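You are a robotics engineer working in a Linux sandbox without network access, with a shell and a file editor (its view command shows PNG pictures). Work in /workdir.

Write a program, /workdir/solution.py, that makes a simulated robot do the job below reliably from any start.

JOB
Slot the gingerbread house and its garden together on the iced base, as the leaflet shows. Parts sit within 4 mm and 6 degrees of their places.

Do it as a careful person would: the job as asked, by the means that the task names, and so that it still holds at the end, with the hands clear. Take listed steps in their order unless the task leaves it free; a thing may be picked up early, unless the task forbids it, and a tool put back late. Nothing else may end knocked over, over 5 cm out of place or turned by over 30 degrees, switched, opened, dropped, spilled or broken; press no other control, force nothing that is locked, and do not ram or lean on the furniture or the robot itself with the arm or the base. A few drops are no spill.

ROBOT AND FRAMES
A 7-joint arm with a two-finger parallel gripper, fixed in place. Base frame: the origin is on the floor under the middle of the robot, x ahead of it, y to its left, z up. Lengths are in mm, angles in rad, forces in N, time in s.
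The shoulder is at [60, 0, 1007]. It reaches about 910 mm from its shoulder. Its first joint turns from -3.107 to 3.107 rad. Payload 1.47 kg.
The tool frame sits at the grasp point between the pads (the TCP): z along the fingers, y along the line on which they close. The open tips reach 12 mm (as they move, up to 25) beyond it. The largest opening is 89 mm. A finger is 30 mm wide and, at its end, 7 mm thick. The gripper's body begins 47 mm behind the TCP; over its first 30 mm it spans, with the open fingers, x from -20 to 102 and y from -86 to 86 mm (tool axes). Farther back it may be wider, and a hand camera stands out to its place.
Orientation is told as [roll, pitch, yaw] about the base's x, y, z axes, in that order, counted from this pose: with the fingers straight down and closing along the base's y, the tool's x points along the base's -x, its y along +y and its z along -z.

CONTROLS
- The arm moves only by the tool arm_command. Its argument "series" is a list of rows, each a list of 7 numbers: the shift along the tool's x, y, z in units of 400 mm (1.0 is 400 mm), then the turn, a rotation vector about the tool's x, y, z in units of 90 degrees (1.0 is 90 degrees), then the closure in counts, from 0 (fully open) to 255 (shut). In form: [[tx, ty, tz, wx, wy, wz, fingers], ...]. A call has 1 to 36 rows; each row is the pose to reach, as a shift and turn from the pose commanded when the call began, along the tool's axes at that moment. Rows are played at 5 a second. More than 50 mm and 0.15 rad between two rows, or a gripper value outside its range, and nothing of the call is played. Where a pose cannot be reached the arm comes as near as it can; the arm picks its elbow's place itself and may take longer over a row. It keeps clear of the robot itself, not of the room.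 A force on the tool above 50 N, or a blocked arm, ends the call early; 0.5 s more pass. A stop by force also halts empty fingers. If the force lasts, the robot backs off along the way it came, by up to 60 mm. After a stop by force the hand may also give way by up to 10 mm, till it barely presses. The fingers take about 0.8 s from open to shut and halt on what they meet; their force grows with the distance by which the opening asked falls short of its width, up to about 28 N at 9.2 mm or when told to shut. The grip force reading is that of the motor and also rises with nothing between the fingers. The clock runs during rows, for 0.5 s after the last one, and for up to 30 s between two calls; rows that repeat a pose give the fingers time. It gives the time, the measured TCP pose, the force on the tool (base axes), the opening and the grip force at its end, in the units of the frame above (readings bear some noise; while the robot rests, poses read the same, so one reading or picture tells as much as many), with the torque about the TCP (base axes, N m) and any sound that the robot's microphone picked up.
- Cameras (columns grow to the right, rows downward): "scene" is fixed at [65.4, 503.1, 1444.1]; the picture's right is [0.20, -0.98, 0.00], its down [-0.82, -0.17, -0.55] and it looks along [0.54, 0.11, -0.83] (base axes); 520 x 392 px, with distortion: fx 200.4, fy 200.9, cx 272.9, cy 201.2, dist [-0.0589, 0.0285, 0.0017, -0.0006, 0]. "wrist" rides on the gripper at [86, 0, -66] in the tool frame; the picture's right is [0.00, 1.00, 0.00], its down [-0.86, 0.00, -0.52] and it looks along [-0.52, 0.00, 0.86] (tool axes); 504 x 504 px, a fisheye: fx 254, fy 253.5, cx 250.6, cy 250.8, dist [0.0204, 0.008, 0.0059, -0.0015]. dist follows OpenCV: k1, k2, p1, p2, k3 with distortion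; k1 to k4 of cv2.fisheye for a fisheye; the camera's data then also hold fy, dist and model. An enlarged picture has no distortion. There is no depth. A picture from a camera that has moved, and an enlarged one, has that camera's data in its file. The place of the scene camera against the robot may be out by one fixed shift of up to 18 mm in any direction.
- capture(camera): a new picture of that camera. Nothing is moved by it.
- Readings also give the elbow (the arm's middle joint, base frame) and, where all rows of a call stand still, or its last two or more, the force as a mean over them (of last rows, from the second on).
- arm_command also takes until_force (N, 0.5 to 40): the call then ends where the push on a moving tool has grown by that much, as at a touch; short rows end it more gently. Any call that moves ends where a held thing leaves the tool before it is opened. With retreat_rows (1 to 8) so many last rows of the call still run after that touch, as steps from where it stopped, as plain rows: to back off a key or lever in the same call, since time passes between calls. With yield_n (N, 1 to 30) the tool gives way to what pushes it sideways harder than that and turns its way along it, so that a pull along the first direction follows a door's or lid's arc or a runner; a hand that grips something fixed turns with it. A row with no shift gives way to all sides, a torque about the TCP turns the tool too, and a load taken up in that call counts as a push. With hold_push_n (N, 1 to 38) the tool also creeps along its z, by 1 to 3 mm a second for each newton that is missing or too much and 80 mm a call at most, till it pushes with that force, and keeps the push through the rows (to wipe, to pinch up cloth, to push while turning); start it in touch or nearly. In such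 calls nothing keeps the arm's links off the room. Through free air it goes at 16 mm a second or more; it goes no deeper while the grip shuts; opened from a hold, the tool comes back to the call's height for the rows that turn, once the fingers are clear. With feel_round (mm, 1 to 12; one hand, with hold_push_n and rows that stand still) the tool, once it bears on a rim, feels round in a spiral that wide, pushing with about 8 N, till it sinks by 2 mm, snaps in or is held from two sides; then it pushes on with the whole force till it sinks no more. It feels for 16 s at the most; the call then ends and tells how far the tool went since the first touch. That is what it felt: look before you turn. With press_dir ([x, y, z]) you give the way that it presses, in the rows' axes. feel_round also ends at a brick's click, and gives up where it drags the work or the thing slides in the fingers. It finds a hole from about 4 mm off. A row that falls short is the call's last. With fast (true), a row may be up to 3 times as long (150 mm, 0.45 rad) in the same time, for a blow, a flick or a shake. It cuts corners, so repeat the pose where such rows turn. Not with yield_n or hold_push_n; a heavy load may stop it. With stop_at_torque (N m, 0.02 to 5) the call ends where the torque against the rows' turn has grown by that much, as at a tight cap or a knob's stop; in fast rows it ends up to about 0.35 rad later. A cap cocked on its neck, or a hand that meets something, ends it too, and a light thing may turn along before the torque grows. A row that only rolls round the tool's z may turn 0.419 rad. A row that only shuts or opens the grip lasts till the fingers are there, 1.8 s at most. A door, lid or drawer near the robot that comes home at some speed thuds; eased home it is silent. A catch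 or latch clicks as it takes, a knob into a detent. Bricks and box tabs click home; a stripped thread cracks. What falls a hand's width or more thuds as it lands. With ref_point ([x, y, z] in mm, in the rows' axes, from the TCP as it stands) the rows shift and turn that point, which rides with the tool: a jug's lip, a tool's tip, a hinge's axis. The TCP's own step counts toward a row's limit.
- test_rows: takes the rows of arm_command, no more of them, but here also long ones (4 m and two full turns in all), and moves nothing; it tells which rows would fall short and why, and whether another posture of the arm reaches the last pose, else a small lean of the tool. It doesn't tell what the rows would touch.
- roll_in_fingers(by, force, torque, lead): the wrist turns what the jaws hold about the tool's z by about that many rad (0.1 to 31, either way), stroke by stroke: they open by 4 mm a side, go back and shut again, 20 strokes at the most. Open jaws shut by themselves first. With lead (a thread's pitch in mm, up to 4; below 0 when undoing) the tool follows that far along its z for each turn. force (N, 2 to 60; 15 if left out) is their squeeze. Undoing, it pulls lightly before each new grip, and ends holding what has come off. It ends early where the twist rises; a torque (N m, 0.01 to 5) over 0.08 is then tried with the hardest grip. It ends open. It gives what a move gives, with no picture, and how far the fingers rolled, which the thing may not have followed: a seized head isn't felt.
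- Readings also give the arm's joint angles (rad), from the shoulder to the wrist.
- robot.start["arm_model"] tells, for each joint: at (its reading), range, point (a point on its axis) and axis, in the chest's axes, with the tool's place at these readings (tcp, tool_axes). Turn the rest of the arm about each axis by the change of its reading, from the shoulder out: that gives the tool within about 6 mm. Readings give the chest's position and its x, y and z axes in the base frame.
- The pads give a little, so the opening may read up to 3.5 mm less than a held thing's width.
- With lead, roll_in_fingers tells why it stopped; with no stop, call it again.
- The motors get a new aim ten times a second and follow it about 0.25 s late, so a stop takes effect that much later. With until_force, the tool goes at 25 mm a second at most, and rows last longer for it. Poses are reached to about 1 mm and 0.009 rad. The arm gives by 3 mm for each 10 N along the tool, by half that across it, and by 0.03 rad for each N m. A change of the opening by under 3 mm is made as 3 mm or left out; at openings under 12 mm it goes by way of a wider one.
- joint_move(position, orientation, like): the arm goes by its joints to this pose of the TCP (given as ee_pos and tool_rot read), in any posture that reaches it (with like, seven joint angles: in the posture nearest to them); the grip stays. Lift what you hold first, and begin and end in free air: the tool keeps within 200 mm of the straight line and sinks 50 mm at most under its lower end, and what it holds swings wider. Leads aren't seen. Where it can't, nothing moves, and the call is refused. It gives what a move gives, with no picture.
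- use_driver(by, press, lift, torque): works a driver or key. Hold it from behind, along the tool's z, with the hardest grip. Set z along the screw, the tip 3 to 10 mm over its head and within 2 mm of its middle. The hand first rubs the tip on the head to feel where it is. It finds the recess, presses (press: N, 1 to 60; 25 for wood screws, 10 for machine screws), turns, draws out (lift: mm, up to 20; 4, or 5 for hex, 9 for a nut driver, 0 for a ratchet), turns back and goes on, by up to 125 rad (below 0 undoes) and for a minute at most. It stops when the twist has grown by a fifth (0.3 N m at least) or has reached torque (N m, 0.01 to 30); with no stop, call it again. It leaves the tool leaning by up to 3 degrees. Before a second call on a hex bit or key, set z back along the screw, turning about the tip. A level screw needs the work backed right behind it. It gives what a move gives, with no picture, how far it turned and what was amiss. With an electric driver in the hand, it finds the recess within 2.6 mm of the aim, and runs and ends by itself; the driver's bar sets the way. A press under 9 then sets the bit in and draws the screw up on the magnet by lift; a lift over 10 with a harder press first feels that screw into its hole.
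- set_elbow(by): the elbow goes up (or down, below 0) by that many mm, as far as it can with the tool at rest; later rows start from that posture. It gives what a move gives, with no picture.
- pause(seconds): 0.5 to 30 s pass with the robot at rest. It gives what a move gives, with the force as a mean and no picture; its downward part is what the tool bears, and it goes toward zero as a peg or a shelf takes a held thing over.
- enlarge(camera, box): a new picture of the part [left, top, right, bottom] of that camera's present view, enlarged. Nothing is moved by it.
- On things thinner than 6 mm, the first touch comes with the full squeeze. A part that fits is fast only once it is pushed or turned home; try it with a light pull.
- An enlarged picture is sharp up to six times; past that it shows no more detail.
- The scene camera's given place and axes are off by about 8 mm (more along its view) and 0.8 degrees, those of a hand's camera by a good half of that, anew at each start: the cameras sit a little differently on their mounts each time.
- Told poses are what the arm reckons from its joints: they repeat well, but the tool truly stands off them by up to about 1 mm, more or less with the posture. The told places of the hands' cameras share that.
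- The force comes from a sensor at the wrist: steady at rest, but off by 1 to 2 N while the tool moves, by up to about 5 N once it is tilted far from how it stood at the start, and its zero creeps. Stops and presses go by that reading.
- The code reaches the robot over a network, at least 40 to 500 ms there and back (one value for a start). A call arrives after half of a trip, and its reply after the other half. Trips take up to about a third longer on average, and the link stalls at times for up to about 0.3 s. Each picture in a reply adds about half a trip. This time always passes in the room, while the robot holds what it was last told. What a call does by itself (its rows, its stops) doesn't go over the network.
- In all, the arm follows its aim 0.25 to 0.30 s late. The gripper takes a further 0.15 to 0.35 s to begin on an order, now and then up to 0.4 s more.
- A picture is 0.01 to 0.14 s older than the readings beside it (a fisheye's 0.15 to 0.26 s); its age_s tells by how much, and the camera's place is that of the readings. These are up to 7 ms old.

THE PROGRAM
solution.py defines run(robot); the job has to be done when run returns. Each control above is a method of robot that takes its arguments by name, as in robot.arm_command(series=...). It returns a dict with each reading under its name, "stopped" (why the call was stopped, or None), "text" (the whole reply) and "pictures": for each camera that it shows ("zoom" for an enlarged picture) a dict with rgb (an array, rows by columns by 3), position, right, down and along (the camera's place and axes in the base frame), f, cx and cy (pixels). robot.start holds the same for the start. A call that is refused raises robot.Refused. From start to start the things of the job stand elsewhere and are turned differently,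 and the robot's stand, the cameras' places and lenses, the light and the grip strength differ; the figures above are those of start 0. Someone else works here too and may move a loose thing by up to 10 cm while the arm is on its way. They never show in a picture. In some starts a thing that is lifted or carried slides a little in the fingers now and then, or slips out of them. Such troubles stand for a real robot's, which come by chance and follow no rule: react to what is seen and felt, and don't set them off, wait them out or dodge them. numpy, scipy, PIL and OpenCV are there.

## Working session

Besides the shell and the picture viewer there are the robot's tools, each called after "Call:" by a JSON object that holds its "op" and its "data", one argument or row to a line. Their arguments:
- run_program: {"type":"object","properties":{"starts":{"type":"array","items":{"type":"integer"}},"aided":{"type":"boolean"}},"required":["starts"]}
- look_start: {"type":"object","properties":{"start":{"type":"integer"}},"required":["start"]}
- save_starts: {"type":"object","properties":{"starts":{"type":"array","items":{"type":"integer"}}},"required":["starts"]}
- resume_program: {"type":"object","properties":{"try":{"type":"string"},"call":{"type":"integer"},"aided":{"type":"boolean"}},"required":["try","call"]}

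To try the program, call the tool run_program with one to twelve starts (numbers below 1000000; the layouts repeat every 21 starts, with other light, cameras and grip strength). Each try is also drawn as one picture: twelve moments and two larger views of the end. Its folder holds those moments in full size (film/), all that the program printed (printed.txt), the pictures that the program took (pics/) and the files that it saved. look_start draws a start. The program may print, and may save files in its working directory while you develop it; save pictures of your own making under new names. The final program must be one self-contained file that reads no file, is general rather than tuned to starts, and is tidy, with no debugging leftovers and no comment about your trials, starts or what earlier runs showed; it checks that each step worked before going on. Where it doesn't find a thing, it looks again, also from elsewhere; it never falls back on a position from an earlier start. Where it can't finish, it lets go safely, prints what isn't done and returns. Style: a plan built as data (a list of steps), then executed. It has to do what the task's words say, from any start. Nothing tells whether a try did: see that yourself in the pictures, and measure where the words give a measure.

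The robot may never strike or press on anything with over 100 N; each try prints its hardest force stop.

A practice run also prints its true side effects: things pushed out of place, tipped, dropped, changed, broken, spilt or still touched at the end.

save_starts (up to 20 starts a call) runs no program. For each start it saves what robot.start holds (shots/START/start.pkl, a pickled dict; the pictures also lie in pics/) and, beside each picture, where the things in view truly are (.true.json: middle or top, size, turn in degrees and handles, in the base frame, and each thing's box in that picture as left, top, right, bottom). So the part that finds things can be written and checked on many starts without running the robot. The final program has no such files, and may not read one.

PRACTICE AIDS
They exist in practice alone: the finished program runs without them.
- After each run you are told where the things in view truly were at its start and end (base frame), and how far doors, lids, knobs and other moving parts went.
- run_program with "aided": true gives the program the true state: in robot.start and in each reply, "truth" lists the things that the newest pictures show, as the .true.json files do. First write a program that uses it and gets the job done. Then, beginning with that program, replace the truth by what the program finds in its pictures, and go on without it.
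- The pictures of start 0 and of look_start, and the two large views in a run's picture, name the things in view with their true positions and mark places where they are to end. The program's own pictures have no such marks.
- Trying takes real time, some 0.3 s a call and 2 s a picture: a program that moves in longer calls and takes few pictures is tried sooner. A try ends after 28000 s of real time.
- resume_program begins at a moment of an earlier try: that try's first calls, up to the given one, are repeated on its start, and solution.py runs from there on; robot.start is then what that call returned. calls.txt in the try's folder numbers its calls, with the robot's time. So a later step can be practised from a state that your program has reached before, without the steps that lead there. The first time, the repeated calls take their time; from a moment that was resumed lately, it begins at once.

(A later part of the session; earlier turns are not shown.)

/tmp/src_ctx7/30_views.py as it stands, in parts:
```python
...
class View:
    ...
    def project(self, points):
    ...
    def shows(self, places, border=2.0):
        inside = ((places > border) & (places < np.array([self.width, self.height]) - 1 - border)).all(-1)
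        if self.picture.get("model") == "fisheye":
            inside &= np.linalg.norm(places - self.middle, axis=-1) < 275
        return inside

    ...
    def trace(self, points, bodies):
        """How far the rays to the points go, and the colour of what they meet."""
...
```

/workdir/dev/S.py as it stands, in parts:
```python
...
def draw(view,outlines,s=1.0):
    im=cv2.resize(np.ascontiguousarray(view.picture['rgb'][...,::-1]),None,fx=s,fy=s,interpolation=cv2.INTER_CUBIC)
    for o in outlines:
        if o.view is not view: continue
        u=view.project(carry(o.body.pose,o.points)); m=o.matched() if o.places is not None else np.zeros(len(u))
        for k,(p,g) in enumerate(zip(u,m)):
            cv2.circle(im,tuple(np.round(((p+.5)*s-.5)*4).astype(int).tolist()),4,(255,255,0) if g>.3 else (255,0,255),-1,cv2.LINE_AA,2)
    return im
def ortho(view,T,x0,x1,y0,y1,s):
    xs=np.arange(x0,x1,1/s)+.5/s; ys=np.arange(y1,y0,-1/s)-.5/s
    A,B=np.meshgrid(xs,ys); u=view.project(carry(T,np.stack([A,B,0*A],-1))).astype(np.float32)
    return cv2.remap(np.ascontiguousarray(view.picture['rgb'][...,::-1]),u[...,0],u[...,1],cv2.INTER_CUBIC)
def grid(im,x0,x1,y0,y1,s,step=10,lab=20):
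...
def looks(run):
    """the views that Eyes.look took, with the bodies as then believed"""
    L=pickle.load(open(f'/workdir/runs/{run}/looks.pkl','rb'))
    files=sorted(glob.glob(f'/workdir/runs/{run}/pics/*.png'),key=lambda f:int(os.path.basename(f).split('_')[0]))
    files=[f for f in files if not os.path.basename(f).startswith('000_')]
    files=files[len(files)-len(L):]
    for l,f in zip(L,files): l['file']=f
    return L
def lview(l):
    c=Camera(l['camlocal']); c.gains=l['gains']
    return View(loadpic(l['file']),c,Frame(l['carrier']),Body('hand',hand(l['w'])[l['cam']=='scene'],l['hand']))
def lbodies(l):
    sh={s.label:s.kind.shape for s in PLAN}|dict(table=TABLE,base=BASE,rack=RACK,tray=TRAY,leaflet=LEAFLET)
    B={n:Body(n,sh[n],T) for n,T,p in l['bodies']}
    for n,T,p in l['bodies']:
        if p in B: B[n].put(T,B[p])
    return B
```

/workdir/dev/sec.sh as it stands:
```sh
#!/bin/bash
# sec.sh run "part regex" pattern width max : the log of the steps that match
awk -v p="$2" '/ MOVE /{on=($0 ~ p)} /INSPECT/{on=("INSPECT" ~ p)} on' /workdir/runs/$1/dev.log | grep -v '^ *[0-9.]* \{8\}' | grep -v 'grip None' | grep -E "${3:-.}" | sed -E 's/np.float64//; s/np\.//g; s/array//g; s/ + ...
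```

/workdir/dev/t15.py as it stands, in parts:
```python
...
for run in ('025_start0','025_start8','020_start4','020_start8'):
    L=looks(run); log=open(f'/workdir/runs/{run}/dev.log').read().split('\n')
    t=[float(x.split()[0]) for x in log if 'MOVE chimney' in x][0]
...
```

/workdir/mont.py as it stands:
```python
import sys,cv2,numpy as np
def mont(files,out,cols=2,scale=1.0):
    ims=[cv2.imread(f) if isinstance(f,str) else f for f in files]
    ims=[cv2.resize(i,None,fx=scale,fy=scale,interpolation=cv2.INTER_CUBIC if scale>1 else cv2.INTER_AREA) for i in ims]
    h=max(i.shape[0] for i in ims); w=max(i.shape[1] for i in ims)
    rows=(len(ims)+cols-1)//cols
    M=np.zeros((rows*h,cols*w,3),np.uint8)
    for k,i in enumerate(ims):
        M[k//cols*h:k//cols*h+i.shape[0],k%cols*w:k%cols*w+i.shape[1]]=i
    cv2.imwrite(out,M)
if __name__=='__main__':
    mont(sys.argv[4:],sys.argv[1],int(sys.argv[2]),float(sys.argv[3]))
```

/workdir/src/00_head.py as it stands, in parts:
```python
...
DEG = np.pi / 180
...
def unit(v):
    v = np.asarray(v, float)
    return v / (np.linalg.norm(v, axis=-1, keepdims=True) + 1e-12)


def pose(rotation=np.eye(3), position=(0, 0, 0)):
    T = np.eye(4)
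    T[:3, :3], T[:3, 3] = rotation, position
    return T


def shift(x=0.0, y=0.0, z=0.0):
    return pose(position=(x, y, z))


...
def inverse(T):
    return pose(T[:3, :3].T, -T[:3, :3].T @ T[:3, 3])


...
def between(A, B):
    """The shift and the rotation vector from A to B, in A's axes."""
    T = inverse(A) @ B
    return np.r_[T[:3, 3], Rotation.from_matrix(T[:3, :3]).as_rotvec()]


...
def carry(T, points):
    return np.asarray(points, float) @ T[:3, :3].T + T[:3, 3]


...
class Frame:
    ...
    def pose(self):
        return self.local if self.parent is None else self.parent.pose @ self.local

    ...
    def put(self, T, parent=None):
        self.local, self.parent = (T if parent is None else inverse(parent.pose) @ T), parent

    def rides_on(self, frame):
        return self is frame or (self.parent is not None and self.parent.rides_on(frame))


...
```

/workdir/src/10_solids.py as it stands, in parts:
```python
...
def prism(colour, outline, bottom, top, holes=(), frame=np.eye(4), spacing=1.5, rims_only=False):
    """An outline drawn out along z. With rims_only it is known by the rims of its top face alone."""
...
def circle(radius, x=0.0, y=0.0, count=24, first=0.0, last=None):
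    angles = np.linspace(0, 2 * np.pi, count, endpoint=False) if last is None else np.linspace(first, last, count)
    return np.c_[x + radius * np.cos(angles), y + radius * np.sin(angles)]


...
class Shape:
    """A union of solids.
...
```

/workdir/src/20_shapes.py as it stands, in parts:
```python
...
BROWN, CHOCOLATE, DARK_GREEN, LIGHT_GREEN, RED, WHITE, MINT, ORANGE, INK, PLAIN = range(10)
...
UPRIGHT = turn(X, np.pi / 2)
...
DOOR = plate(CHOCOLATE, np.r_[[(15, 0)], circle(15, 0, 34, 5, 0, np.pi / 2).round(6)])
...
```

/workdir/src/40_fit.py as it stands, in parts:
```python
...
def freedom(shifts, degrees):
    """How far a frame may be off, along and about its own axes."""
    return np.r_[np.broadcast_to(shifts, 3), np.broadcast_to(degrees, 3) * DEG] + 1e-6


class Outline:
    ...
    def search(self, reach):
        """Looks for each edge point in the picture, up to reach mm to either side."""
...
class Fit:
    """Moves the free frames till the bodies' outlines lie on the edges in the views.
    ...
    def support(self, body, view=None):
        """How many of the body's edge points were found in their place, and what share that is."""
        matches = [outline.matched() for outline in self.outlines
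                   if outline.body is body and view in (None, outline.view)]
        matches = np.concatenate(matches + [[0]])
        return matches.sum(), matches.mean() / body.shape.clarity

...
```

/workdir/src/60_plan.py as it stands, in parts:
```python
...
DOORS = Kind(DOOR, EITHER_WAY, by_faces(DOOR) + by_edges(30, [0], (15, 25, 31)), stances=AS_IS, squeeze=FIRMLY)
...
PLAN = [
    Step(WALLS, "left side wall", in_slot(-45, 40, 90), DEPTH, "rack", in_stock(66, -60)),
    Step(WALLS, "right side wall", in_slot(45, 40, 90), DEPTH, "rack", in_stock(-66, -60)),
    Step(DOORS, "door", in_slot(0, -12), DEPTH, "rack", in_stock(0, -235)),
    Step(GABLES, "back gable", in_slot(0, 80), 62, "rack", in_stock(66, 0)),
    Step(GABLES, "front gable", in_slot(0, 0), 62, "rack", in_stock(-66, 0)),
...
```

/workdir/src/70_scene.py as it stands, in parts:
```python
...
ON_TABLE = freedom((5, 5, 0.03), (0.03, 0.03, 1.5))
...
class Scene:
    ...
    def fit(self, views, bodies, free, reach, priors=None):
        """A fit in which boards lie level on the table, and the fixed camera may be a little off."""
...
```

View /workdir/v/a.png

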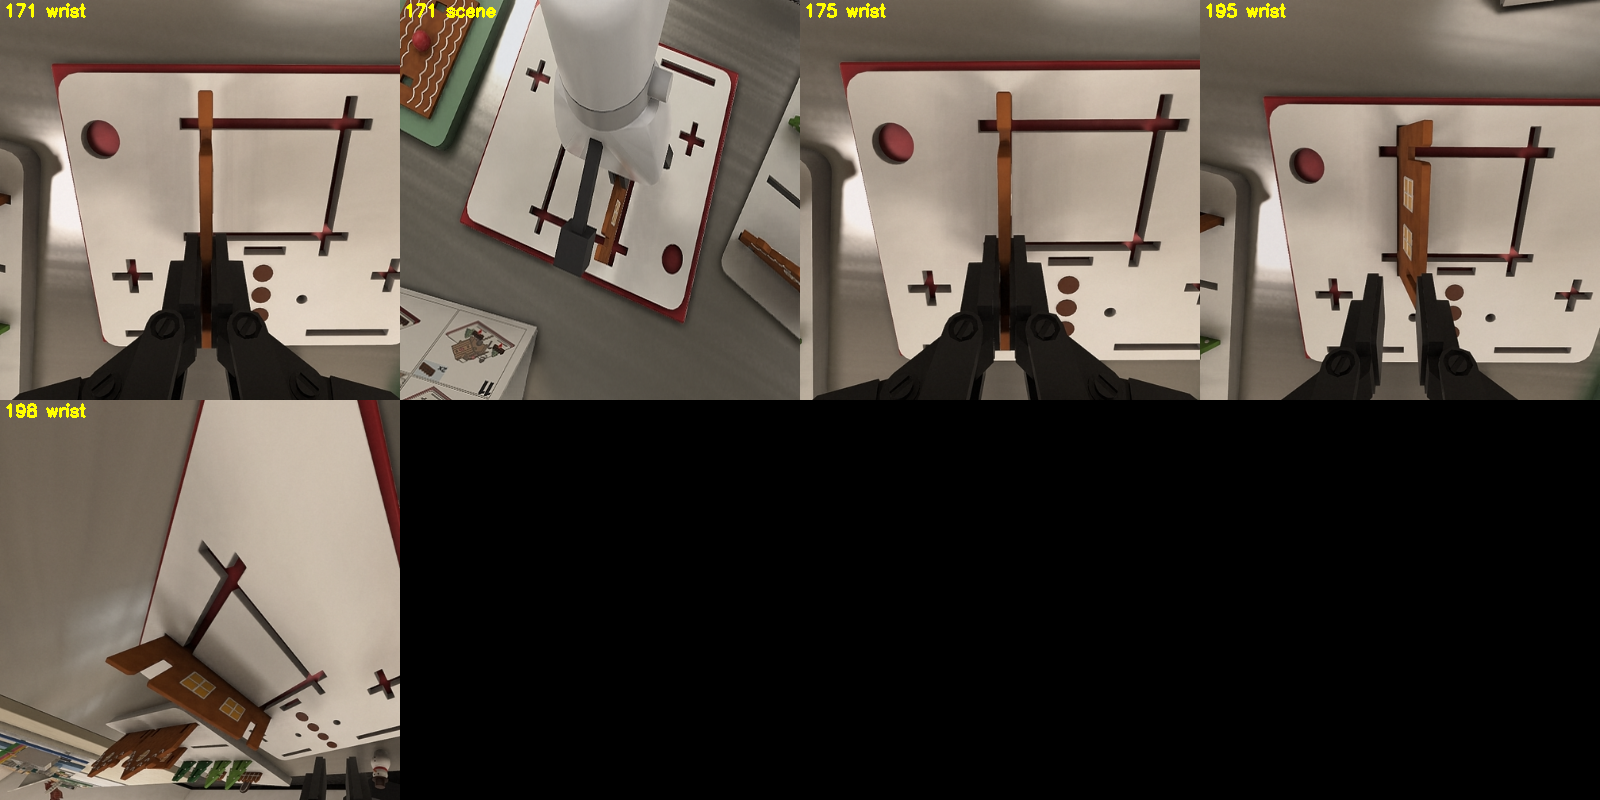

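```bash
cd /workdir && python3 - <<'E'
import glob,re,collections
C=collections.defaultdict(list)
for f in sorted(glob.glob('runs/0[123]*/dev.log')):
    cur=None; armed=False; grip=''
    for l in open(f):
        if ' MOVE ' in l: cur=l.split('MOVE')[1].strip()
        if ' PROBE ' in l: armed=True
        if ' closed ' in l: cl=l.split('joints')[0].split('closed')[1]
        if ' examined ' in l and armed:
            armed=False
            m=re.search(r'tilt (\d+)',l)
            if m and cur: 
                C[cur.replace('left ','').replace('right ','')].append(int(m.group(1)))
                if int(m.group(1))>4 and not re.search('cane|roof',cur): print(f,cur,cl,l[:120].strip())
for k,v in C.items(): print(k,len(v),collections.Counter(v))
E
```

```text
runs/032_start1/dev.log left side wall  4.8 F 26.2  198.1   examined False [ 0.  0.  0. -0. -0. -0.] TRUE [-0.2  4.8 -0.1] yaw 0.3 tilt 13
runs/032_start7/dev.log left side wall  4.8 F 26.6  197.0   examined False [ 0. -0. -0. -0.  0. -0.] TRUE [-0.3 -8.  -2.4] yaw -0.4 tilt 16
candy cane 58 Counter({6: 50, 0: 2, 90: 2, 8: 1, 70: 1, 9: 1, 1: 1})
side wall 25 Counter({0: 23, 13: 1, 16: 1})
door 12 Counter({0: 11, 1: 1})
back gable 11 Counter({0: 11})
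front gable 11 Counter({0: 11})
roof panel 21 Counter({40: 20, 48: 1})
dark tree half 24 Counter({0: 24})
light tree half 22 Counter({0: 20, 1: 1, 4: 1})
fence 17 Counter({0: 17})
```

```bash
cd /workdir && python3 - <<'E'
import glob,re,collections,numpy as np
n=0; N=collections.Counter()
def vec(s): return np.array(s.split(),float)
for f in sorted(glob.glob('runs/0[123]*/dev.log')):
    cur=None; k=9; 
    for l in open(f):
        if ' MOVE ' in l: cur=l.split('MOVE')[1].strip()
        if ' closed ' in l: k=0; tc=float(l.split()[0]); cl=l.split('joints')[0].split('closed')[1]; N[f[5:-8]]+=1
        if ' PROBE ' in l: k=9
        if 'left the tool' in l: print(f[5:-8],cur,'DROP after %.1f'%(float(l.split()[0])-tc),cl)
        m=re.search(r'held \[(.*?)\] IH \[(.*?)\] w (\S+) TRUE \[(.*?)\] yaw (\S+) tilt (\d+)',l)
        if m and k<2:
            k+=1; ih,tr=vec(m.group(2)),vec(m.group(4))
            if 'cane' in (cur or '') and f[5:8] in('033','034'): continue
            if abs(ih[2])>2 or abs(tr[2])>3 or abs(ih[4])>2.5: print(f[5:-8],cur,'look',k,'dt %.1f'%(float(l.split()[0])-tc),'IH',ih,'TRUE',tr,m.group(5),m.group(6),cl)
print(N)
E
```

```text
016_start0 left side wall look 1 dt 7.7 IH [-1.6  0.2  2.7 -0.   1.7 -0. ] TRUE [ 0.1 -2.3 -3.1] 0.4 0  5.3 
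016_start0 left side wall look 2 dt 12.8 IH [-1.6  0.1  2.7 -0.   1.8 -0. ] TRUE [ 1.  -2.6 -3.2] 0.4 2  5.3 
016_start0 back gable look 1 dt 10.7 IH [-0.3 -0.2  2.8 -0.1  0.6  0.1] TRUE [ 1.8 -0.3 -2.6] 0.1 1  5.6 
016_start0 back gable look 1 dt 6.3 IH [-0.8 -0.1  3.  -0.  -0.5  0. ] TRUE [ 2.  -0.5 -2.6] 0.2 0  5.3 
016_start0 back gable look 2 dt 11.6 IH [-0.8 -0.3  3.1  0.1 -0.8  0. ] TRUE [ 2.2 -0.  -3.4] 0.2 0  5.3 
016_start0 front gable look 2 dt 10.7 IH [-0.3 -0.3  2.2 -0.  -1.2  0. ] TRUE [-2.3  0.1 -2.9] -0.4 1  5.3 
016_start0 snowman DROP after 1.7  15.1 
016_start0 snowman DROP after 89.7  15.1 
016_start0 snowman DROP after 25.6  0.0 
016_start0 snowman DROP after 23.2  0.0 
016_start2 right side wall look 1 dt 7.6 IH [ 1.   0.1 -7.6 -0.1 -0.5  0. ] TRUE [0.7 1.4 2.2] 0.1 3  4.4 
016_start2 right side wall look 2 dt 10.1 IH [ 1.3  0.2 -5.9 -0.1 -0.9 -0. ] TRUE [0.7 1.6 1. ] 0.1 3  4.4 
016_start2 door look 1 dt 9.8 IH [-0.9 -0.4 -2.2 -0.   0.5  0. ] TRUE [ 2.4 -0.7  2.2] -0.2 0  5.9 
016_start2 door look 2 dt 12.7 IH [-0.9  0.  -2.2  0.   0.5  0. ] TRUE [ 1.9 -1.   1.5] 0.3 1  5.9 
016_start4 left side wall look 1 dt 3.2 IH [-2.8  0.8  4.9  0.   0.9 -0. ] TRUE [ 0.2  0.2 -2.2] 0.4 1  5.3 
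016_start4 left side wall look 2 dt 7.1 IH [-1.3  0.2  4.8  0.   1.2 -0.1] TRUE [ 1.9 -0.1 -1.6] -0.0 0  5.3 
016_start4 left side wall look 1 dt 3.2 IH [-3.2  0.   2.5 -0.  -0.2 -0.1] TRUE [ 1.3 -0.6 -1.9] -0.4 1  5.3 
016_start4 left side wall look 1 dt 3.2 IH [-3.6  0.2  4.4  0.  -0.2 -0. ] TRUE [ 1.   0.  -1.3] -0.2 1  5.3 
016_start4 left side wall look 2 dt 7.1 IH [-2.4  0.1  4.4 -0.1  0.1 -0.1] TRUE [ 2.   0.  -1.5] 0.5 0  5.3 
016_start4 right side wall look 1 dt 7.5 IH [-0.2  0.7  2.6  0.   0.4 -0.1] TRUE [ 0.2  0.3 -2.3] -0.4 0  5.6 
016_start4 back gable look 1 dt 9.5 IH [ 0.5  0.6  2.5  0.1  0.5 -0.2] TRUE [-1.3 -0.1 -2.3] 0.2 1  5.3 
016_start5 right side wall look 2 dt 11.8 IH [ 0.6 -0.6 -4.7  0.1  1.2  0.3] TRUE [-0.2  0.6 -1.3] -0.3 1  5.2 
016_start5 back gable look 2 dt 10.6 IH [ 0.3 -0.6  2.3  0.1 -0.2  0.1] TRUE [-0.1  0.2  0.1] 0.3 0  5.2 
016_start5 left roof panel look 1 dt 10.7 IH [  6.2  -0.  -13.5   0.8  -0.   -0.1] TRUE [ 0.3  5.8 14.1] -0.6 38  16.4 
016_start5 left roof panel look 2 dt 15.9 IH [  4.2   0.  -13.6   0.8  -0.   -0.1] TRUE [-0.1  3.3 14.2] -0.1 39  16.4 
016_start5 left roof panel look 1 dt 3.5 IH [ 5.3  0.2 -7.   0.7 -3.  -0.4] TRUE [-11.1  -1.    4.4] -0.4 36  16.8 
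016_start5 left roof panel look 2 dt 7.3 IH [ 5.7  0.2 -7.5  0.7 -3.  -0.4] TRUE [-12.2   0.1   4.7] -0.5 39  16.8 
019_start2 None look 2 dt 15.1 IH [-0.5 -0.5 -2.8 -0.  -4.   0.1] TRUE [ 1.2 -0.1  1.1] 0.1 4  5.5 F 10.6 
019_start2 None look 1 dt 3.7 IH [-0.3  0.  -0.   0.  -0.  -0. ] TRUE [ 0.7 -0.7  4. ] 0.3 17  5.9 F 10.6 
020_start0 door look 1 dt 10.9 IH [-0.  -0.4 -0.  -0.   0.   0. ] TRUE [  1.1  -0.2 -12.3] 0.4 3  5.9 F 27.0 
020_start0 door look 2 dt 16.7 IH [-0.  -0.3 -0.  -0.  -0.   0. ] TRUE [  1.3  -0.2 -12. ] 0.4 3  5.9 F 27.0 
020_start0 right roof panel look 2 dt 9.2 IH [-0.1 -0.1 -0.   1.3 -2.7  0.5] TRUE [-2.   0.9 -0.6] -0.0 36  17.6 F 2.8 
020_start0 right roof panel look 2 dt 9.2 IH [ 0.4 -0.2 -0.  -1.2 -2.6 -0.9] TRUE [-1.7  0.8 -1.3] 1.3 36  17.6 F 2.5 
020_start4 right side wall look 1 dt 8.3 IH [-0.6  0.3 -0.   0.   0.  -0.1] TRUE [-1.4  0.1 -5.5] 0.4 2  5.6 F 26.5 
020_start4 right side wall look 2 dt 12.2 IH [-0.8  0.4 -0.  -0.   0.  -0.1] TRUE [-1.5  0.2 -5.1] 0.4 2  5.6 F 26.5 
020_start4 front gable look 1 dt 10.4 IH [ 3.5  0.3 -5.8  0.1 -4.7 -0. ] TRUE [0.4 0.4 0.2] -0.5 5  5.3 F 26.6 
020_start4 front gable look 2 dt 14.0 IH [ 3.6 -0.3 -5.8 -0.1 -4.7  0. ] TRUE [ 0.4 -0.9 -0.4] 0.4 1  5.3 F 26.6 
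020_start4 left roof panel look 1 dt 10.8 IH [ 0.6 -0.3 -4.   0.5 -0.4 -0.1] TRUE [0.2 0.3 2.6] -0.5 39  17.6 F 3.4 
020_start4 left roof panel look 2 dt 14.7 IH [ 0.6 -0.4 -4.   0.9 -0.4 -0. ] TRUE [0.6 1.  2.9] 0.1 39  17.6 F 3.4 
020_start4 right roof panel look 1 dt 9.8 IH [ 0.9 -0.1 -4.2  0.1  0.1 -0.4] TRUE [0.8 0.8 3.4] -0.5 39  17.6 F 2.6 
020_start4 right roof panel look 2 dt 13.7 IH [ 0.8 -0.2 -4.2  0.2  0.1 -0.4] TRUE [0.2 1.3 3.1] -0.0 39  17.6 F 2.6 
020_start4 right dark tree half look 1 dt 9.0 IH [-0.3 -0.4 -4.2 -0.  -0.5  0. ] TRUE [ 0.1 -0.8 -0.4] -0.5 1  5.3 F 26.9 
020_start4 right dark tree half look 2 dt 12.7 IH [-0.1 -0.4 -4.2  0.  -0.5  0. ] TRUE [ 0.6 -0.7 -0.8] -0.5 0  5.3 F 26.9 
020_start5 front gable DROP after 4.1  5.2 F 20.4 
020_start8 left roof panel look 1 dt 6.2 IH [-0.6  0.1 -0.  -0.8 -3.5 -0.1] TRUE [ 0.2  0.6 -0.5] 0.1 39  17.7 F 3.2 
020_start8 left roof panel look 2 dt 10.6 IH [-0.4  0.   0.  -3.1 -3.4 -1.5] TRUE [ 0.6  0.8 -0.9] 2.1 40  17.7 F 3.2 
023_start4 left candy cane DROP after 10.2  8.1 F 27.7 
025_start0 front gable look 1 dt 6.5 IH [ 1.  -0.5  0.  -0.  -0.   0.1] TRUE [-2.7  0.1 -3.4] 0.1 0  5.6 F 10.4 
025_start0 right roof panel look 1 dt 5.9 IH [-0.  -0.2  0.   2.4 -3.2  1.3] TRUE [-1.7  0.2 -1.7] -2.1 40  17.6 F 2.8 
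025_start0 right roof panel look 2 dt 11.3 IH [-0.1 -0.4 -0.   2.8 -3.2  1.3] TRUE [-1.9  0.5 -1.4] -1.8 42  17.6 F 2.8 
025_start0 left light tree half DROP after 4.5  5.6 F 10.4 
025_start8 left roof panel look 1 dt 6.2 IH [-0.5 -0.  -0.  -2.3 -3.9 -1.1] TRUE [ 0.3  1.5 -1.3] 1.9 40  17.7 F 9.7 
025_start8 left roof panel look 2 dt 10.5 IH [-0.5  0.  -0.  -2.4 -4.1 -1.2] TRUE [-0.5  0.7 -1.4] 2.3 43  17.7 F 9.7 
026_start4 left dark tree half DROP after 4.4  5.3 F 27.1 
026_start4 left dark tree half look 1 dt 11.0 IH [-1.6  0.1 -0.  -0.  -0.  -0. ] TRUE [ 3.2  0.7 -3.8] 0.4 0  5.3 F 26.8 
026_start4 left dark tree half look 2 dt 15.3 IH [-1.9  0.1 -0.  -0.  -0.  -0. ] TRUE [ 3.3  0.  -3.9] -0.1 0  5.3 F 26.8 
026_start8 door look 1 dt 6.6 IH [-1.8 -0.1 -0.  -0.   0.   0. ] TRUE [ 0.5 -0.1 -3.5] 0.7 0  6.1 F 26.7 
026_start8 door look 2 dt 10.1 IH [-1.8  0.1 -0.   0.   0.  -0. ] TRUE [ 0.  -0.1 -3.1] 0.1 0  6.1 F 26.7 
026_start8 left roof panel DROP after 4.6  17.7 F 2.5 
026_start8 right roof panel DROP after 0.8  16.8 F 9.1 
027_start8 None DROP after -908.1  5.2 F 26.6 
028_start8 None DROP after -1094.8  5.2 F 26.6 
030_start8 left candy cane look 1 dt 10.4 IH [-1.  -0.1  3.5 -0.  -2.6 -0. ] TRUE [-1.   0.1  0.2] -0.5 2  8.1 F 27.8 
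030_start8 left candy cane look 2 dt 15.6 IH [-1.2 -0.1  3.5 -0.  -2.7 -0. ] TRUE [-0.7 -0.4  0.5] -0.4 1  8.1 F 27.8 
030_start8 right candy cane DROP after 4.4  8.1 F 27.9 
030_start8 right candy cane DROP after 56.0  8.1 F 27.9 
030_start8 right candy cane DROP after 112.5  8.1 F 27.9 
032_start0 snowman DROP after 6.8  30.0 F 17.0 
032_start0 left roof panel DROP after 1.9  17.6 F 2.5 
032_start0 left roof panel look 1 dt 11.8 IH [-3.  -0.2 -0.   0.9  2.7  2. ] TRUE [ 0.5 -1.5 -2. ] -4.0 40  17.6 F 2.6 
032_start0 left roof panel look 2 dt 17.4 IH [-3.  -0.2 -0.   1.2  2.6  2. ] TRUE [ 0.6 -2.2 -1.8] -3.9 41  17.6 F 2.6 
032_start0 right roof panel DROP after 4.9  17.6 F 2.7 
032_start0 right light tree half look 1 dt 7.7 IH [-0.7 -0.4  0.8  0.  -2.7  0. ] TRUE [0.2 1.2 0.1] 0.3 3  5.6 F 10.4 
032_start0 right light tree half look 2 dt 19.8 IH [-0.7 -0.4  0.8  0.  -2.7  0. ] TRUE [ 0.2  1.1 -0.2] 0.2 0  5.6 F 10.4 
032_start0 left candy cane look 1 dt 7.0 IH [-0.  -0.1  0.   0.   0.1 -0. ] TRUE [-15.6  -0.4  10.3] -0.6 55  8.4 F 28.1 
032_start0 left candy cane look 2 dt 13.0 IH [-0.   0.1  0.   0.   0.8 -0. ] TRUE [-15.4  -0.6  10.5] -0.6 55  8.4 F 28.1 
032_start0 left candy cane look 1 dt 43.5 IH [-2.4 -0.   0.  -0.  -6.  -0. ] TRUE [-23.6   0.3  17.1] 1.3 81  9.5 F 27.9 
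032_start0 left candy cane look 2 dt 49.9 IH [-2.6 -0.  -0.   0.  -6.3 -0. ] TRUE [-23.5   0.7  17.3] -0.7 75  9.5 F 27.9 
032_start2 right side wall DROP after 4.3  5.5 F 9.8 
032_start2 right light tree half look 2 dt 21.8 IH [-0.3 -0.8 -0.   0.  -2.9  0. ] TRUE [ 0.8 -0.   0.7] -0.4 3  5.5 F 10.6 
032_start3 left roof panel DROP after 0.7  15.8 F 27.7 
032_start3 left roof panel look 1 dt 13.5 IH [ 2.1  2.3 -6.1 -6.3  0.3 -0.2] TRUE [-3.6  2.6  4.2] -0.4 40  15.8 F 27.7 
032_start3 left roof panel look 2 dt 19.9 IH [ 2.4  2.5 -6.1 -6.7  0.5 -0.1] TRUE [-4.   2.2  4.6] -0.2 34  15.8 F 27.7 
032_start4 left side wall look 1 dt 7.1 IH [-0.   0.4 -0.  -0.  -0.  -0. ] TRUE [ 0.7  0.1 -5. ] 0.4 2  5.6 F 27.1 
032_start4 left side wall look 2 dt 10.9 IH [-0.   0.4 -0.   0.  -0.2 -0.1] TRUE [ 0.7 -0.1 -5. ] 0.4 2  5.6 F 27.1 
032_start4 right candy cane look 1 dt 3.2 IH [-1.2  0.1  2.1  0.1 -0.4 -0. ] TRUE [ 0.1 -0.5 -0.8] -0.4 0  8.1 F 27.7 
032_start4 right candy cane look 2 dt 9.3 IH [-1.1  0.3  2.1  0.1 -0.4 -0. ] TRUE [ 0.2 -0.4 -1.2] -0.4 1  8.1 F 27.7 
032_start4 right candy cane DROP after 3.4  8.1 F 27.8 
032_start4 right fence DROP after 6.4  5.3 F 26.3 
032_start5 door look 1 dt 10.0 IH [-0.  -0.5 -0.  -0.   0.   0. ] TRUE [-0.7  0.2 -7.7] -0.2 1  6.0 F 21.3 
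032_start5 door look 2 dt 14.3 IH [-0.  -0.3 -0.  -0.   0.   0. ] TRUE [-0.1  0.7 -7.5] -0.1 1  6.0 F 21.3 
032_start5 left light tree half look 1 dt 7.2 IH [-2.1 -0.7  0.4  0.1 -4.4  0.1] TRUE [-0.8 -0.5 -0.5] -0.3 4  5.6 F 21.3 
032_start5 left light tree half look 2 dt 21.7 IH [-2.1 -0.8  0.4  0.1 -4.5  0.1] TRUE [-0.2 -0.5 -0.9] -0.1 0  5.6 F 21.3 
032_start5 left candy cane look 1 dt 3.3 IH [ 0.3 -0.  -4.7 -0.  -8.1 -0. ] TRUE [4.1 0.1 4.1] -0.4 10  8.0 F 21.9 
032_start5 left candy cane look 2 dt 8.6 IH [ 0.3 -0.1 -4.7 -0.  -8.1 -0. ] TRUE [4.9 0.5 4. ] -0.4 2  8.0 F 21.9 
032_start5 left candy cane look 1 dt 10.3 IH [-0.5 -0.7  3.8  1.4  4.3  0.2] TRUE [-0.5 -2.3  0.2] -0.3 0  8.0 F 22.4 
032_start5 left candy cane look 2 dt 15.6 IH [-0.4 -0.7  3.8  1.3  4.2  0.2] TRUE [-0.6 -2.2 -0.6] -0.2 4  8.0 F 22.4 
032_start6 back gable look 1 dt 7.8 IH [-0.5 -0.3  0.  -0.1 -0.   0.1] TRUE [-1.   0.3 -5.2] -0.2 1  5.5 F 20.1 
032_start6 back gable look 2 dt 18.5 IH [-0.5 -0.2  0.   0.1 -0.  -0. ] TRUE [-1.6  0.1 -5.1] -0.1 1  5.5 F 20.1 
032_start6 front gable DROP after 4.3  5.5 F 20.5 
033_start5 None look 1 dt 10.2 IH [ 0.9 -0.  -4.7 -0.  -1.1 -0. ] TRUE [-1.  -0.4  9.5] 0.2 0  8.0 F 22.0 
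033_start5 None look 2 dt 14.0 IH [ 0.9 -0.3 -4.7 -0.  -0.6 -0. ] TRUE [-1.1  0.7  9.4] 0.2 1  8.0 F 22.0 
033_start5 None look 1 dt 4.8 IH [ 0.1 -0.3 -4.7 -0.  -0.9 -0. ] TRUE [-0.1 -0.1  0.8] -0.1 0  8.0 F 22.6 
033_start5 None look 2 dt 9.1 IH [ 0.1 -0.3 -4.7 -0.  -0.9 -0. ] TRUE [-0.1  0.1  0.5] 0.3 0  8.0 F 22.6 
033_start5 None look 1 dt 4.7 IH [ 0.3 -0.4 -4.7 -0.  -0.8 -0. ] TRUE [-1.   0.9  2.2] -0.3 0  8.0 F 21.9 
033_start5 None look 2 dt 8.9 IH [ 0.3 -0.3 -4.7 -0.  -0.7 -0. ] TRUE [-1.   0.3  1.5] 0.2 0  8.0 F 21.9 
033_start5 None look 1 dt 4.7 IH [ 0.3 -0.3 -4.7 -0.  -0.3 -0. ] TRUE [-1.   0.3  1.7] 0.1 1  8.0 F 22.0 
033_start5 None look 2 dt 9.0 IH [ 0.2 -0.3 -4.7 -0.  -0.2 -0. ] TRUE [-0.6  0.2  1.4] 0.1 0  8.0 F 22.0 
033_start6 None look 1 dt 6.6 IH [ 2.  -0.   0.   0.  -0.5  0. ] TRUE [-2.   0.1  3.4] -0.2 1  8.2 F 21.5 
033_start6 None look 2 dt 11.0 IH [ 2.1 -0.   0.   0.  -0.4  0. ] TRUE [-2.2 -0.2  3.1] -0.1 1  8.2 F 21.5 
033_start7 None look 1 dt 4.7 IH [-1.7 -0.4 -3.  -0.   0.2 -0. ] TRUE [-0.4 -0.1  3.7] 0.1 1  8.1 F 27.7 
033_start7 None look 2 dt 8.5 IH [-1.7 -0.5 -3.  -0.1  0.2 -0. ] TRUE [-0.4  0.8  3.3] -0.4 0  8.1 F 27.7 
033_start7 None look 1 dt 4.7 IH [-2.3 -0.4 -3.  -0.1 -0.1 -0. ] TRUE [0.8 0.6 0.9] -0.2 0  8.1 F 27.5 
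033_start7 None look 2 dt 8.9 IH [-2.3 -0.4 -3.  -0.1 -0.1 -0. ] TRUE [1.1 0.2 0.3] -0.2 0  8.1 F 27.5 
033_start7 None look 1 dt 4.7 IH [-3.1 -0.4 -3.  -0.1 -0.1 -0. ] TRUE [0.8 1.  1.3] 0.5 1  8.1 F 27.9 
033_start7 None look 2 dt 8.9 IH [-3.1 -0.5 -3.  -0.1 -0.1 -0. ] TRUE [0.5 1.  1.4] 0.5 1  8.1 F 27.9 
Counter({'034_start5': 32, '034_start0': 31, '034_start1': 31, '034_start7': 31, '032_start0': 28, '032_start4': 25, '019_start2': 22, '032_start5': 22, '032_start6': 21, '032_start7': 21, '020_start0': 20, '032_start1': 20, '032_start3': 20, '026_start4': 16, '032_start2': 16, '026_start8': 15, '020_start4': 14, '020_start8': 14, '025_start8': 14, '025_start0': 13, '016_start0': 12, '015_start5': 11, '016_start4': 11, '016_start5': 11, '029_start8': 10, '033_start0': 8, '033_start1': 8, '033_start3': 8, '033_start5': 8, '033_start7': 8, '015_start2': 6, '020_start5': 6, '016_start2': 5, '033_start6': 5, '030_start8': 3, '014_start5': 1, '018_start2': 1, '021_start0': 1, '023_start4': 1, '024_start0': 1})
```

```bash
cd /workdir && dev/sec.sh 032_start5 "left candy" "fit" 110 200 | awk '$1>1160 && $1<1181' | head -12; python3 - <<'E'
import cv2,numpy as np,re
L=[l for l in open('/workdir/runs/032_start5/dev.log') if ' fit' in l and 1160<float(l.split()[0])<1168]
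n=[re.search(r'fit(\d+)',l).group(1) for l in L]
a=[cv2.imread(f'/workdir/runs/032_start5/fit{k}.jpg') for k in (n[0],)]
L=[l for l in open('/workdir/runs/032_start5/dev.log') if ' fit' in l and 975<float(l.split()[0])<978]
a+=[cv2.imread(f'/workdir/runs/032_start5/fit{re.search(r"fit(.d*[0-9]+)",L[0]).group(1)}.jpg')]
cv2.imwrite('/workdir/v/a.png',np.vstack(a))
E
```

```text
1166.7 fit216 1.0s base 612/0.92 left_candy_cane 238/0.90 left_side_wall 73/0.97 door 22/0.20 front_gable 16/0
1166.7 fit217 0.4s base 233/0.90 left_candy_cane 148/1.06 left_side_wall 47/0.96 door 10/0.26 front_gable 0/0.
1166.7 fit218 0.1s left_candy_cane 151/1.10
1166.7 fit219 0.1s left_candy_cane 137/0.99
1166.7 fit220 0.1s left_candy_cane 152/1.11
1166.7 fit221 0.1s left_candy_cane 143/1.18
1166.7 fit222 0.1s left_candy_cane 148/1.07
1172.0 fit223 0.4s base 272/0.92 left_candy_cane 160/1.14 left_side_wall 24/0.95 door 11/0.25 front_gable 0/0.
1172.0 fit224 0.1s left_candy_cane 159/1.15
1172.0 fit225 0.1s left_candy_cane 157/1.13
1172.0 fit226 0.1s left_candy_cane 159/1.15
1172.0 fit227 0.1s left_candy_cane 148/1.19Traceback (most recent call last):
  File "<stdin>", line 2, in <module>
ValueError: could not convert string to float: 'fit'
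```

View /workdir/v/a.png

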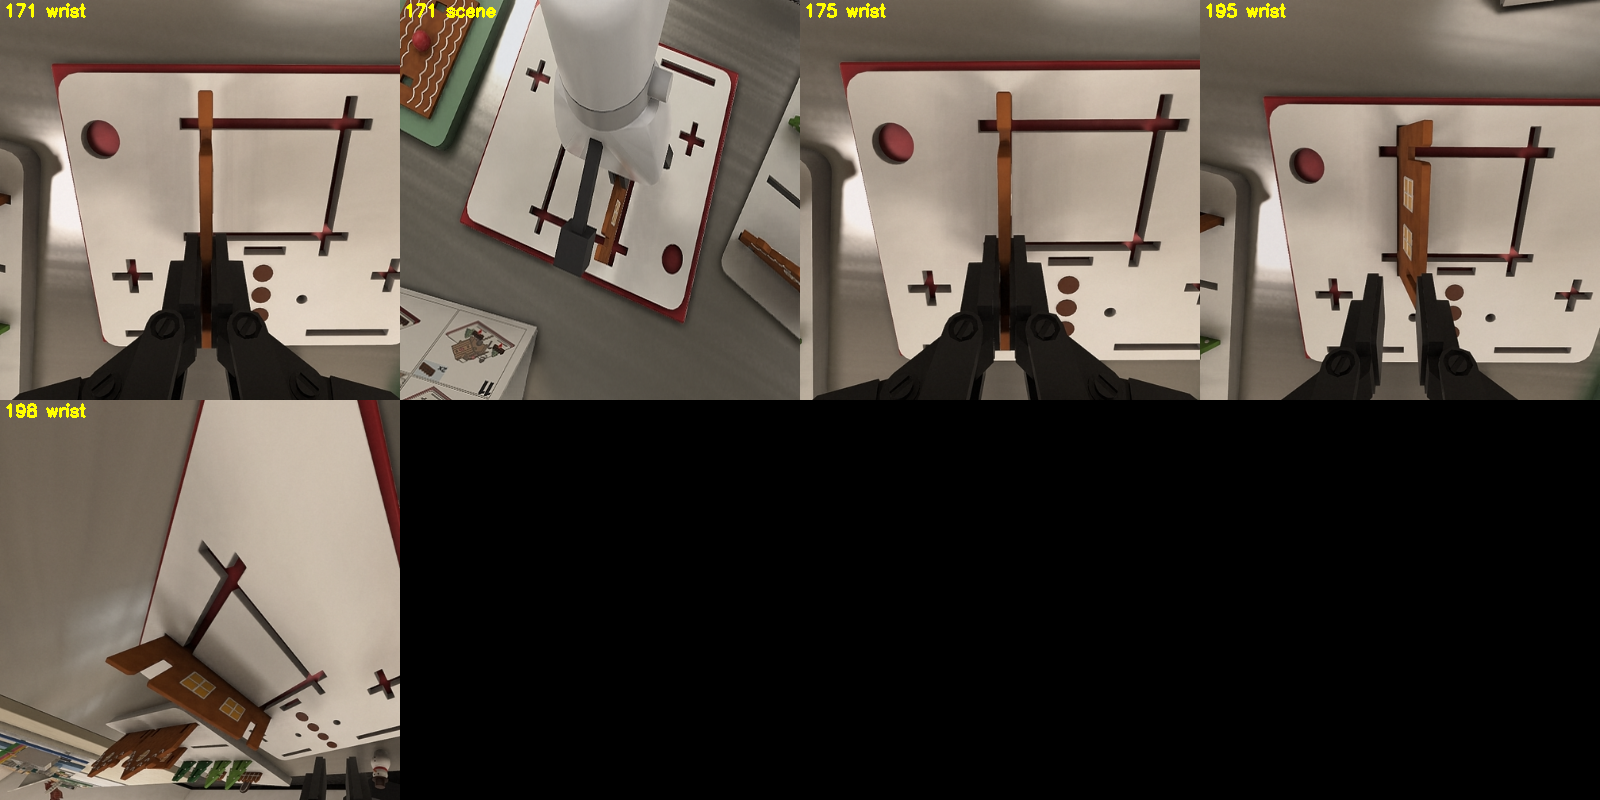

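```bash
cd /workdir && cat > dev/fits.py <<'E'
"""fits.py RUN n1 n2 ... : the fit pictures side by side in v/a.png"""
import sys,cv2,numpy as np
ims=[]
for k in sys.argv[2:]:
    a=cv2.imread(f'/workdir/runs/{sys.argv[1]}/fit{int(k):03d}.jpg')
    for j in range(0,a.shape[1],504):
        b=np.pad(a[:,j:j+504],((0,504-a.shape[0]),(0,0),(0,0))).copy(); cv2.putText(b,k,(4,16),0,.6,(0,255,255),2); ims.append(b)
n=min(len(ims),3 if len(ims)!=4 else 2)
while len(ims)%n: ims.append(np.zeros_like(ims[0]))
cv2.imwrite('/workdir/v/a.png',np.vstack([np.hstack(ims[i:i+n]) for i in range(0,len(ims),n)]))
E
python3 dev/fits.py 032_start5 216 224
```

```text
(no output)
```

View /workdir/v/a.png

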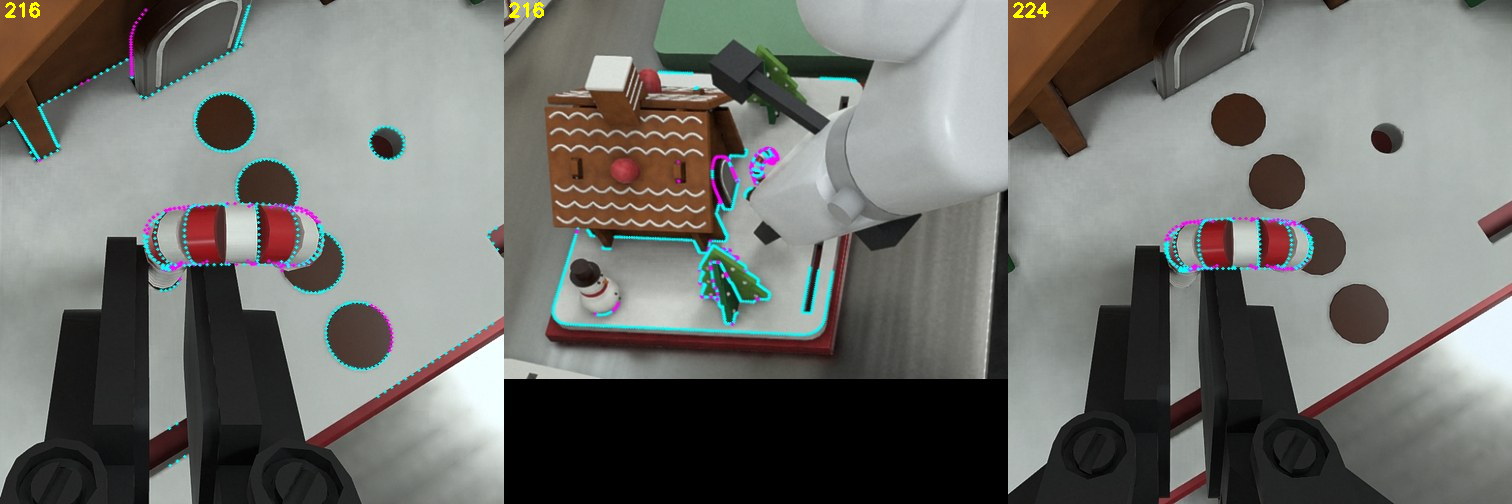

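```bash
cd /workdir && cat > dev/t33.py <<'E'
exec(open('/workdir/dev/S.py').read())
ims=[]
for run in ('032_start1','032_start7'):
  L=looks(run); C=[]
  for l in L:
    if l['cam']!='wrist': continue
    B=lbodies(l)
    if 'door' not in B or [p for n,T,p in l['bodies'] if n=='door'][0]!='base': continue
    c=B['door']; v=lview(l)
    e=carry(inverse(c.pose),v.pose[:3,3])-(0,0,25); 
    if v.shows(v.project(carry(c.pose,[[0,0,25]])),30).all():
        d,_=v.trace(carry(c.pose,[[0,0,25.]]),[b for b in B.values() if b is not c])
        if d[0]>np.linalg.norm(e): C.append((abs(unit(e)[1])*v.focus[0]/np.linalg.norm(e),np.sign(e[1]),l,c,v))
  for sg in (1,-1):
    D=[x for x in C if x[1]==sg]
    if D:
        q,_,l,c,v=max(D,key=lambda x:x[0]); print(run,sg,q,l['t'])
        ims.append(grid(ortho(v,c.pose@shift(y=3*sg)@UPRIGHT,-20,20,0,55,9),-20,20,0,55,9,step=5,lab=10))
cv2.imwrite('v/a.png',np.hstack(ims[:4]))
E
python3 dev/t33.py
```

```text
032_start1 1 0.9438845402336395 388.6
032_start1 -1 1.5338757370150646 1271.2
032_start7 1 1.337544080300235 340.8
032_start7 -1 1.4218602104921199 1172.9
```

View /workdir/v/a.png

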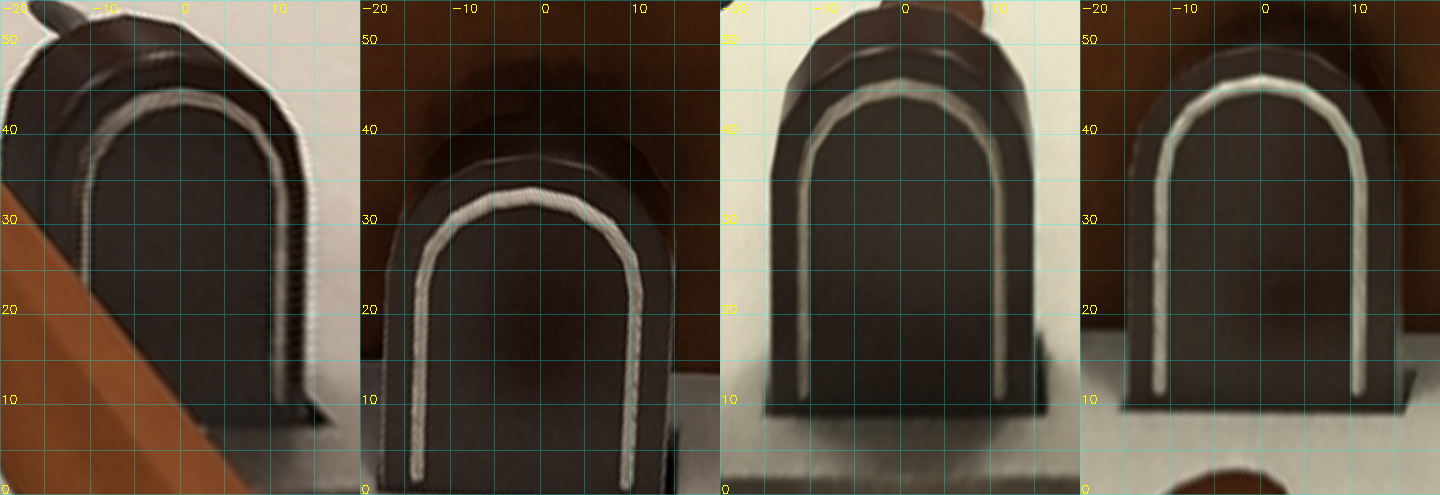

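```bash
cd /workdir && cat > dev/t34.py <<'E'
exec(open('/workdir/dev/S.py').read())
def door(gloss,w=0.8,col=WHITE):
    def arch(r): return np.r_[[(r,11)],circle(r,0,34,9,0,np.pi),[(-r,11)]]
    ic=np.r_[arch(11+w),arch(11-w)[::-1]]
    return Shape(*DOOR.solids[:1],*(prism(col,ic,s*2.85-.25,s*2.85+.25,frame=UPRIGHT) for s in (1,-1)),gloss=gloss)
V={'old':Shape(*DOOR.solids[:1]),'arch':door(0),'g.3':door(.3),'g.6':door(.6)}
for run in ['032_start%d'%k for k in (1,3,5,6,7)]:
  L=looks(run)
  log=open(f'/workdir/runs/{run}/dev.log').read().split('\n'); ti=float([l for l in log if 'INSPECT' in l][0].split()[0])
  W=[l for l in L if l['t']>ti and l['cam']=='wrist'][4:8]
  for pair in (W[:2],W[2:4]):
    if len(pair)<2: continue
    out=[]
    for name,sh in V.items():
        B=lbodies(pair[0]); d=B['door']; d.shape=sh; d.put(B['base'].pose@PLAN[2].place,B['base']); T0=d.local
        views=[lview(l) for l in pair]
        free={d:DOORS.misfit,B['base']:ON_TABLE}|{v.carrier:freedom(.5,.12) for v in views}
        f=Fit(views,[b for b in B.values() if b.rides_on(B['base'])],free,list(B.values()),6)
        s=between(T0,d.local); out.append('%s %d/%.2f %s'%(name,*f.support(d),np.r_[s[:3],s[3:]/DEG].round(1)))
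    print(run,pair[0]['t'],'\n   '+'\n   '.join(out))
E
python3 dev/t34.py
```

```text
032_start1 1256.6 
   old 24/0.44 [ 0.8  5.   0.  -7.7 -3.4 -0.5]
   arch 253/0.65 [-0.8 -0.9  0.5  0.  -0.1  0.2]
   g.3 275/0.71 [-0.8 -0.8  0.5  0.1 -0.1  0.2]
   g.6 314/0.81 [-0.8 -0.8  0.5  0.2 -0.1  0.2]
032_start1 1271.2 
   old 18/0.15 [-0.3  0.8 -1.3  4.   0.8  3.8]
   arch 192/0.59 [-0.7 -0.8  0.  -0.3 -0.1  0.3]
   g.3 226/0.70 [-0.7 -0.4  0.1  0.3 -0.2  1.1]
   g.6 268/0.82 [-0.7 -0.9 -0.1 -0.4 -0.2  0.4]Traceback (most recent call last):
  File "/workdir/dev/t34.py", line 15, in <module>
    B=lbodies(pair[0]); d=B['door']; d.shape=sh; d.put(B['base'].pose@PLAN[2].place,B['base']); T0=d.local
                          ~^^^^^^^^
KeyError: 'door'
```

```bash
cd /workdir && sed -i "s/B=lbodies(pair\[0\]); d=B\['door'\];/B=lbodies(pair[0]); d=B.setdefault('door',Body('door',sh,np.eye(4)));/; s/for k in (1,3,5,6,7)/for k in (3,5,6,7)/; s/for pair in (W\[:2\],W\[2:4\])/for pair in (W[:2],)/" dev/t34.py && python3 dev/t34.py
```

```text
032_start3 1622.9 
   old 35/0.69 [ 0.2  0.5  0.1 -0.3  0.3  0.1]
   arch 32/0.28 [ 0.1  0.6  0.1 -0.2  0.3  0.2]
   g.3 65/0.51 [ 0.2 -0.8  0.  -1.8  0.4 -0.8]
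   g.6 100/0.74 [ 0.2 -0.8  0.  -1.8  0.4 -0.8]
032_start5 1928.8 
   old 0/0.00 [0. 0. 0. 0. 0. 0.]
   arch 0/0.00 [0. 0. 0. 0. 0. 0.]
   g.3 0/0.00 [0. 0. 0. 0. 0. 0.]
   g.6 0/0.00 [0. 0. 0. 0. 0. 0.]
032_start6 1481.4 
   old 10/0.15 [ 1.6  1.3  0.  -0.7  0.9 -1. ]
   arch 17/0.13 [ 0.   0.3  0.2  2.6 -2.1  1.3]
   g.3 58/0.42 [ 0.2  0.4 -0.1  0.2 -0.  -0.1]
   g.6 106/0.76 [ 0.   0.4 -0.1  0.2  0.1  0.1]
032_start7 1198.3 
   old 0/0.00 [0. 0. 0. 0. 0. 0.]
   arch 0/0.00 [0. 0. 0. 0. 0. 0.]
   g.3 0/0.00 [0. 0. 0. 0. 0. 0.]
   g.6 0/0.00 [0. 0. 0. 0. 0. 0.]
```

```bash
cd /workdir && python3 - <<'E'
s=open('dev/t34.py').read()
s=s.replace("W=[l for l in L if l['t']>ti and l['cam']=='wrist'][4:8]","""def aimed(l):
    v=lview(l); return np.linalg.norm(v.project(carry(lbodies(l)['base'].pose,[0,-12,16.]))-252)<45
  W=[l for l in L if l['t']>ti and l['cam']=='wrist'][:14]; W=[l for l in W if aimed(l)]""")
s=s.replace("        s=between(","        if name=='g.3': IM+=[draw(v,[o for o in f.outlines if o.body is d],0.75) for v in views]\n        s=between(").replace("V={","IM=[]\nV={")
s+="\ncv2.imwrite('v/a.png',np.vstack([np.hstack(IM[:4]),np.hstack(IM[4:8])]))\n"
open('dev/t34.py','w').write(s)
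E
python3 dev/t34.py
```

```text
032_start5 1933.5 
   old 15/0.22 [-0.4  0.3 -0.   1.4  1.2 -0.3]
   arch 19/0.14 [-0.3  0.4  0.2  1.2  1.5 -0.3]
   g.3 54/0.39 [-1.3 -0.1 -0.4  4.4  0.4  1.6]
   g.6 86/0.63 [-1.6 -0.3 -0.6  4.2  1.   0.8]
032_start6 1494.4 
   old 0/0.00 [0. 0. 0. 0. 0. 0.]
   arch 3/0.20 [ 0.   0.2  0.  -0.6 -0.   0. ]
   g.3 5/0.37 [ 0.   0.2  0.  -0.6 -0.   0. ]
   g.6 9/0.62 [-0.   0.2  0.  -0.6 -0.  -0. ]Traceback (most recent call last):
  File "/workdir/dev/t34.py", line 26, in <module>
    cv2.imwrite('v/a.png',np.vstack([np.hstack(IM[:4]),np.hstack(IM[4:8])]))
                                                       ~~~~~~~~~^^^^^^^^^
    return _nx.concatenate(arrs, 1, dtype=dtype, casting=casting)
           ~~~~~~~~~~~~~~~^^^^^^^^^^^^^^^^^^^^^^^^^^^^^^^^^^^^^^^
ValueError: need at least one array to concatenate
```

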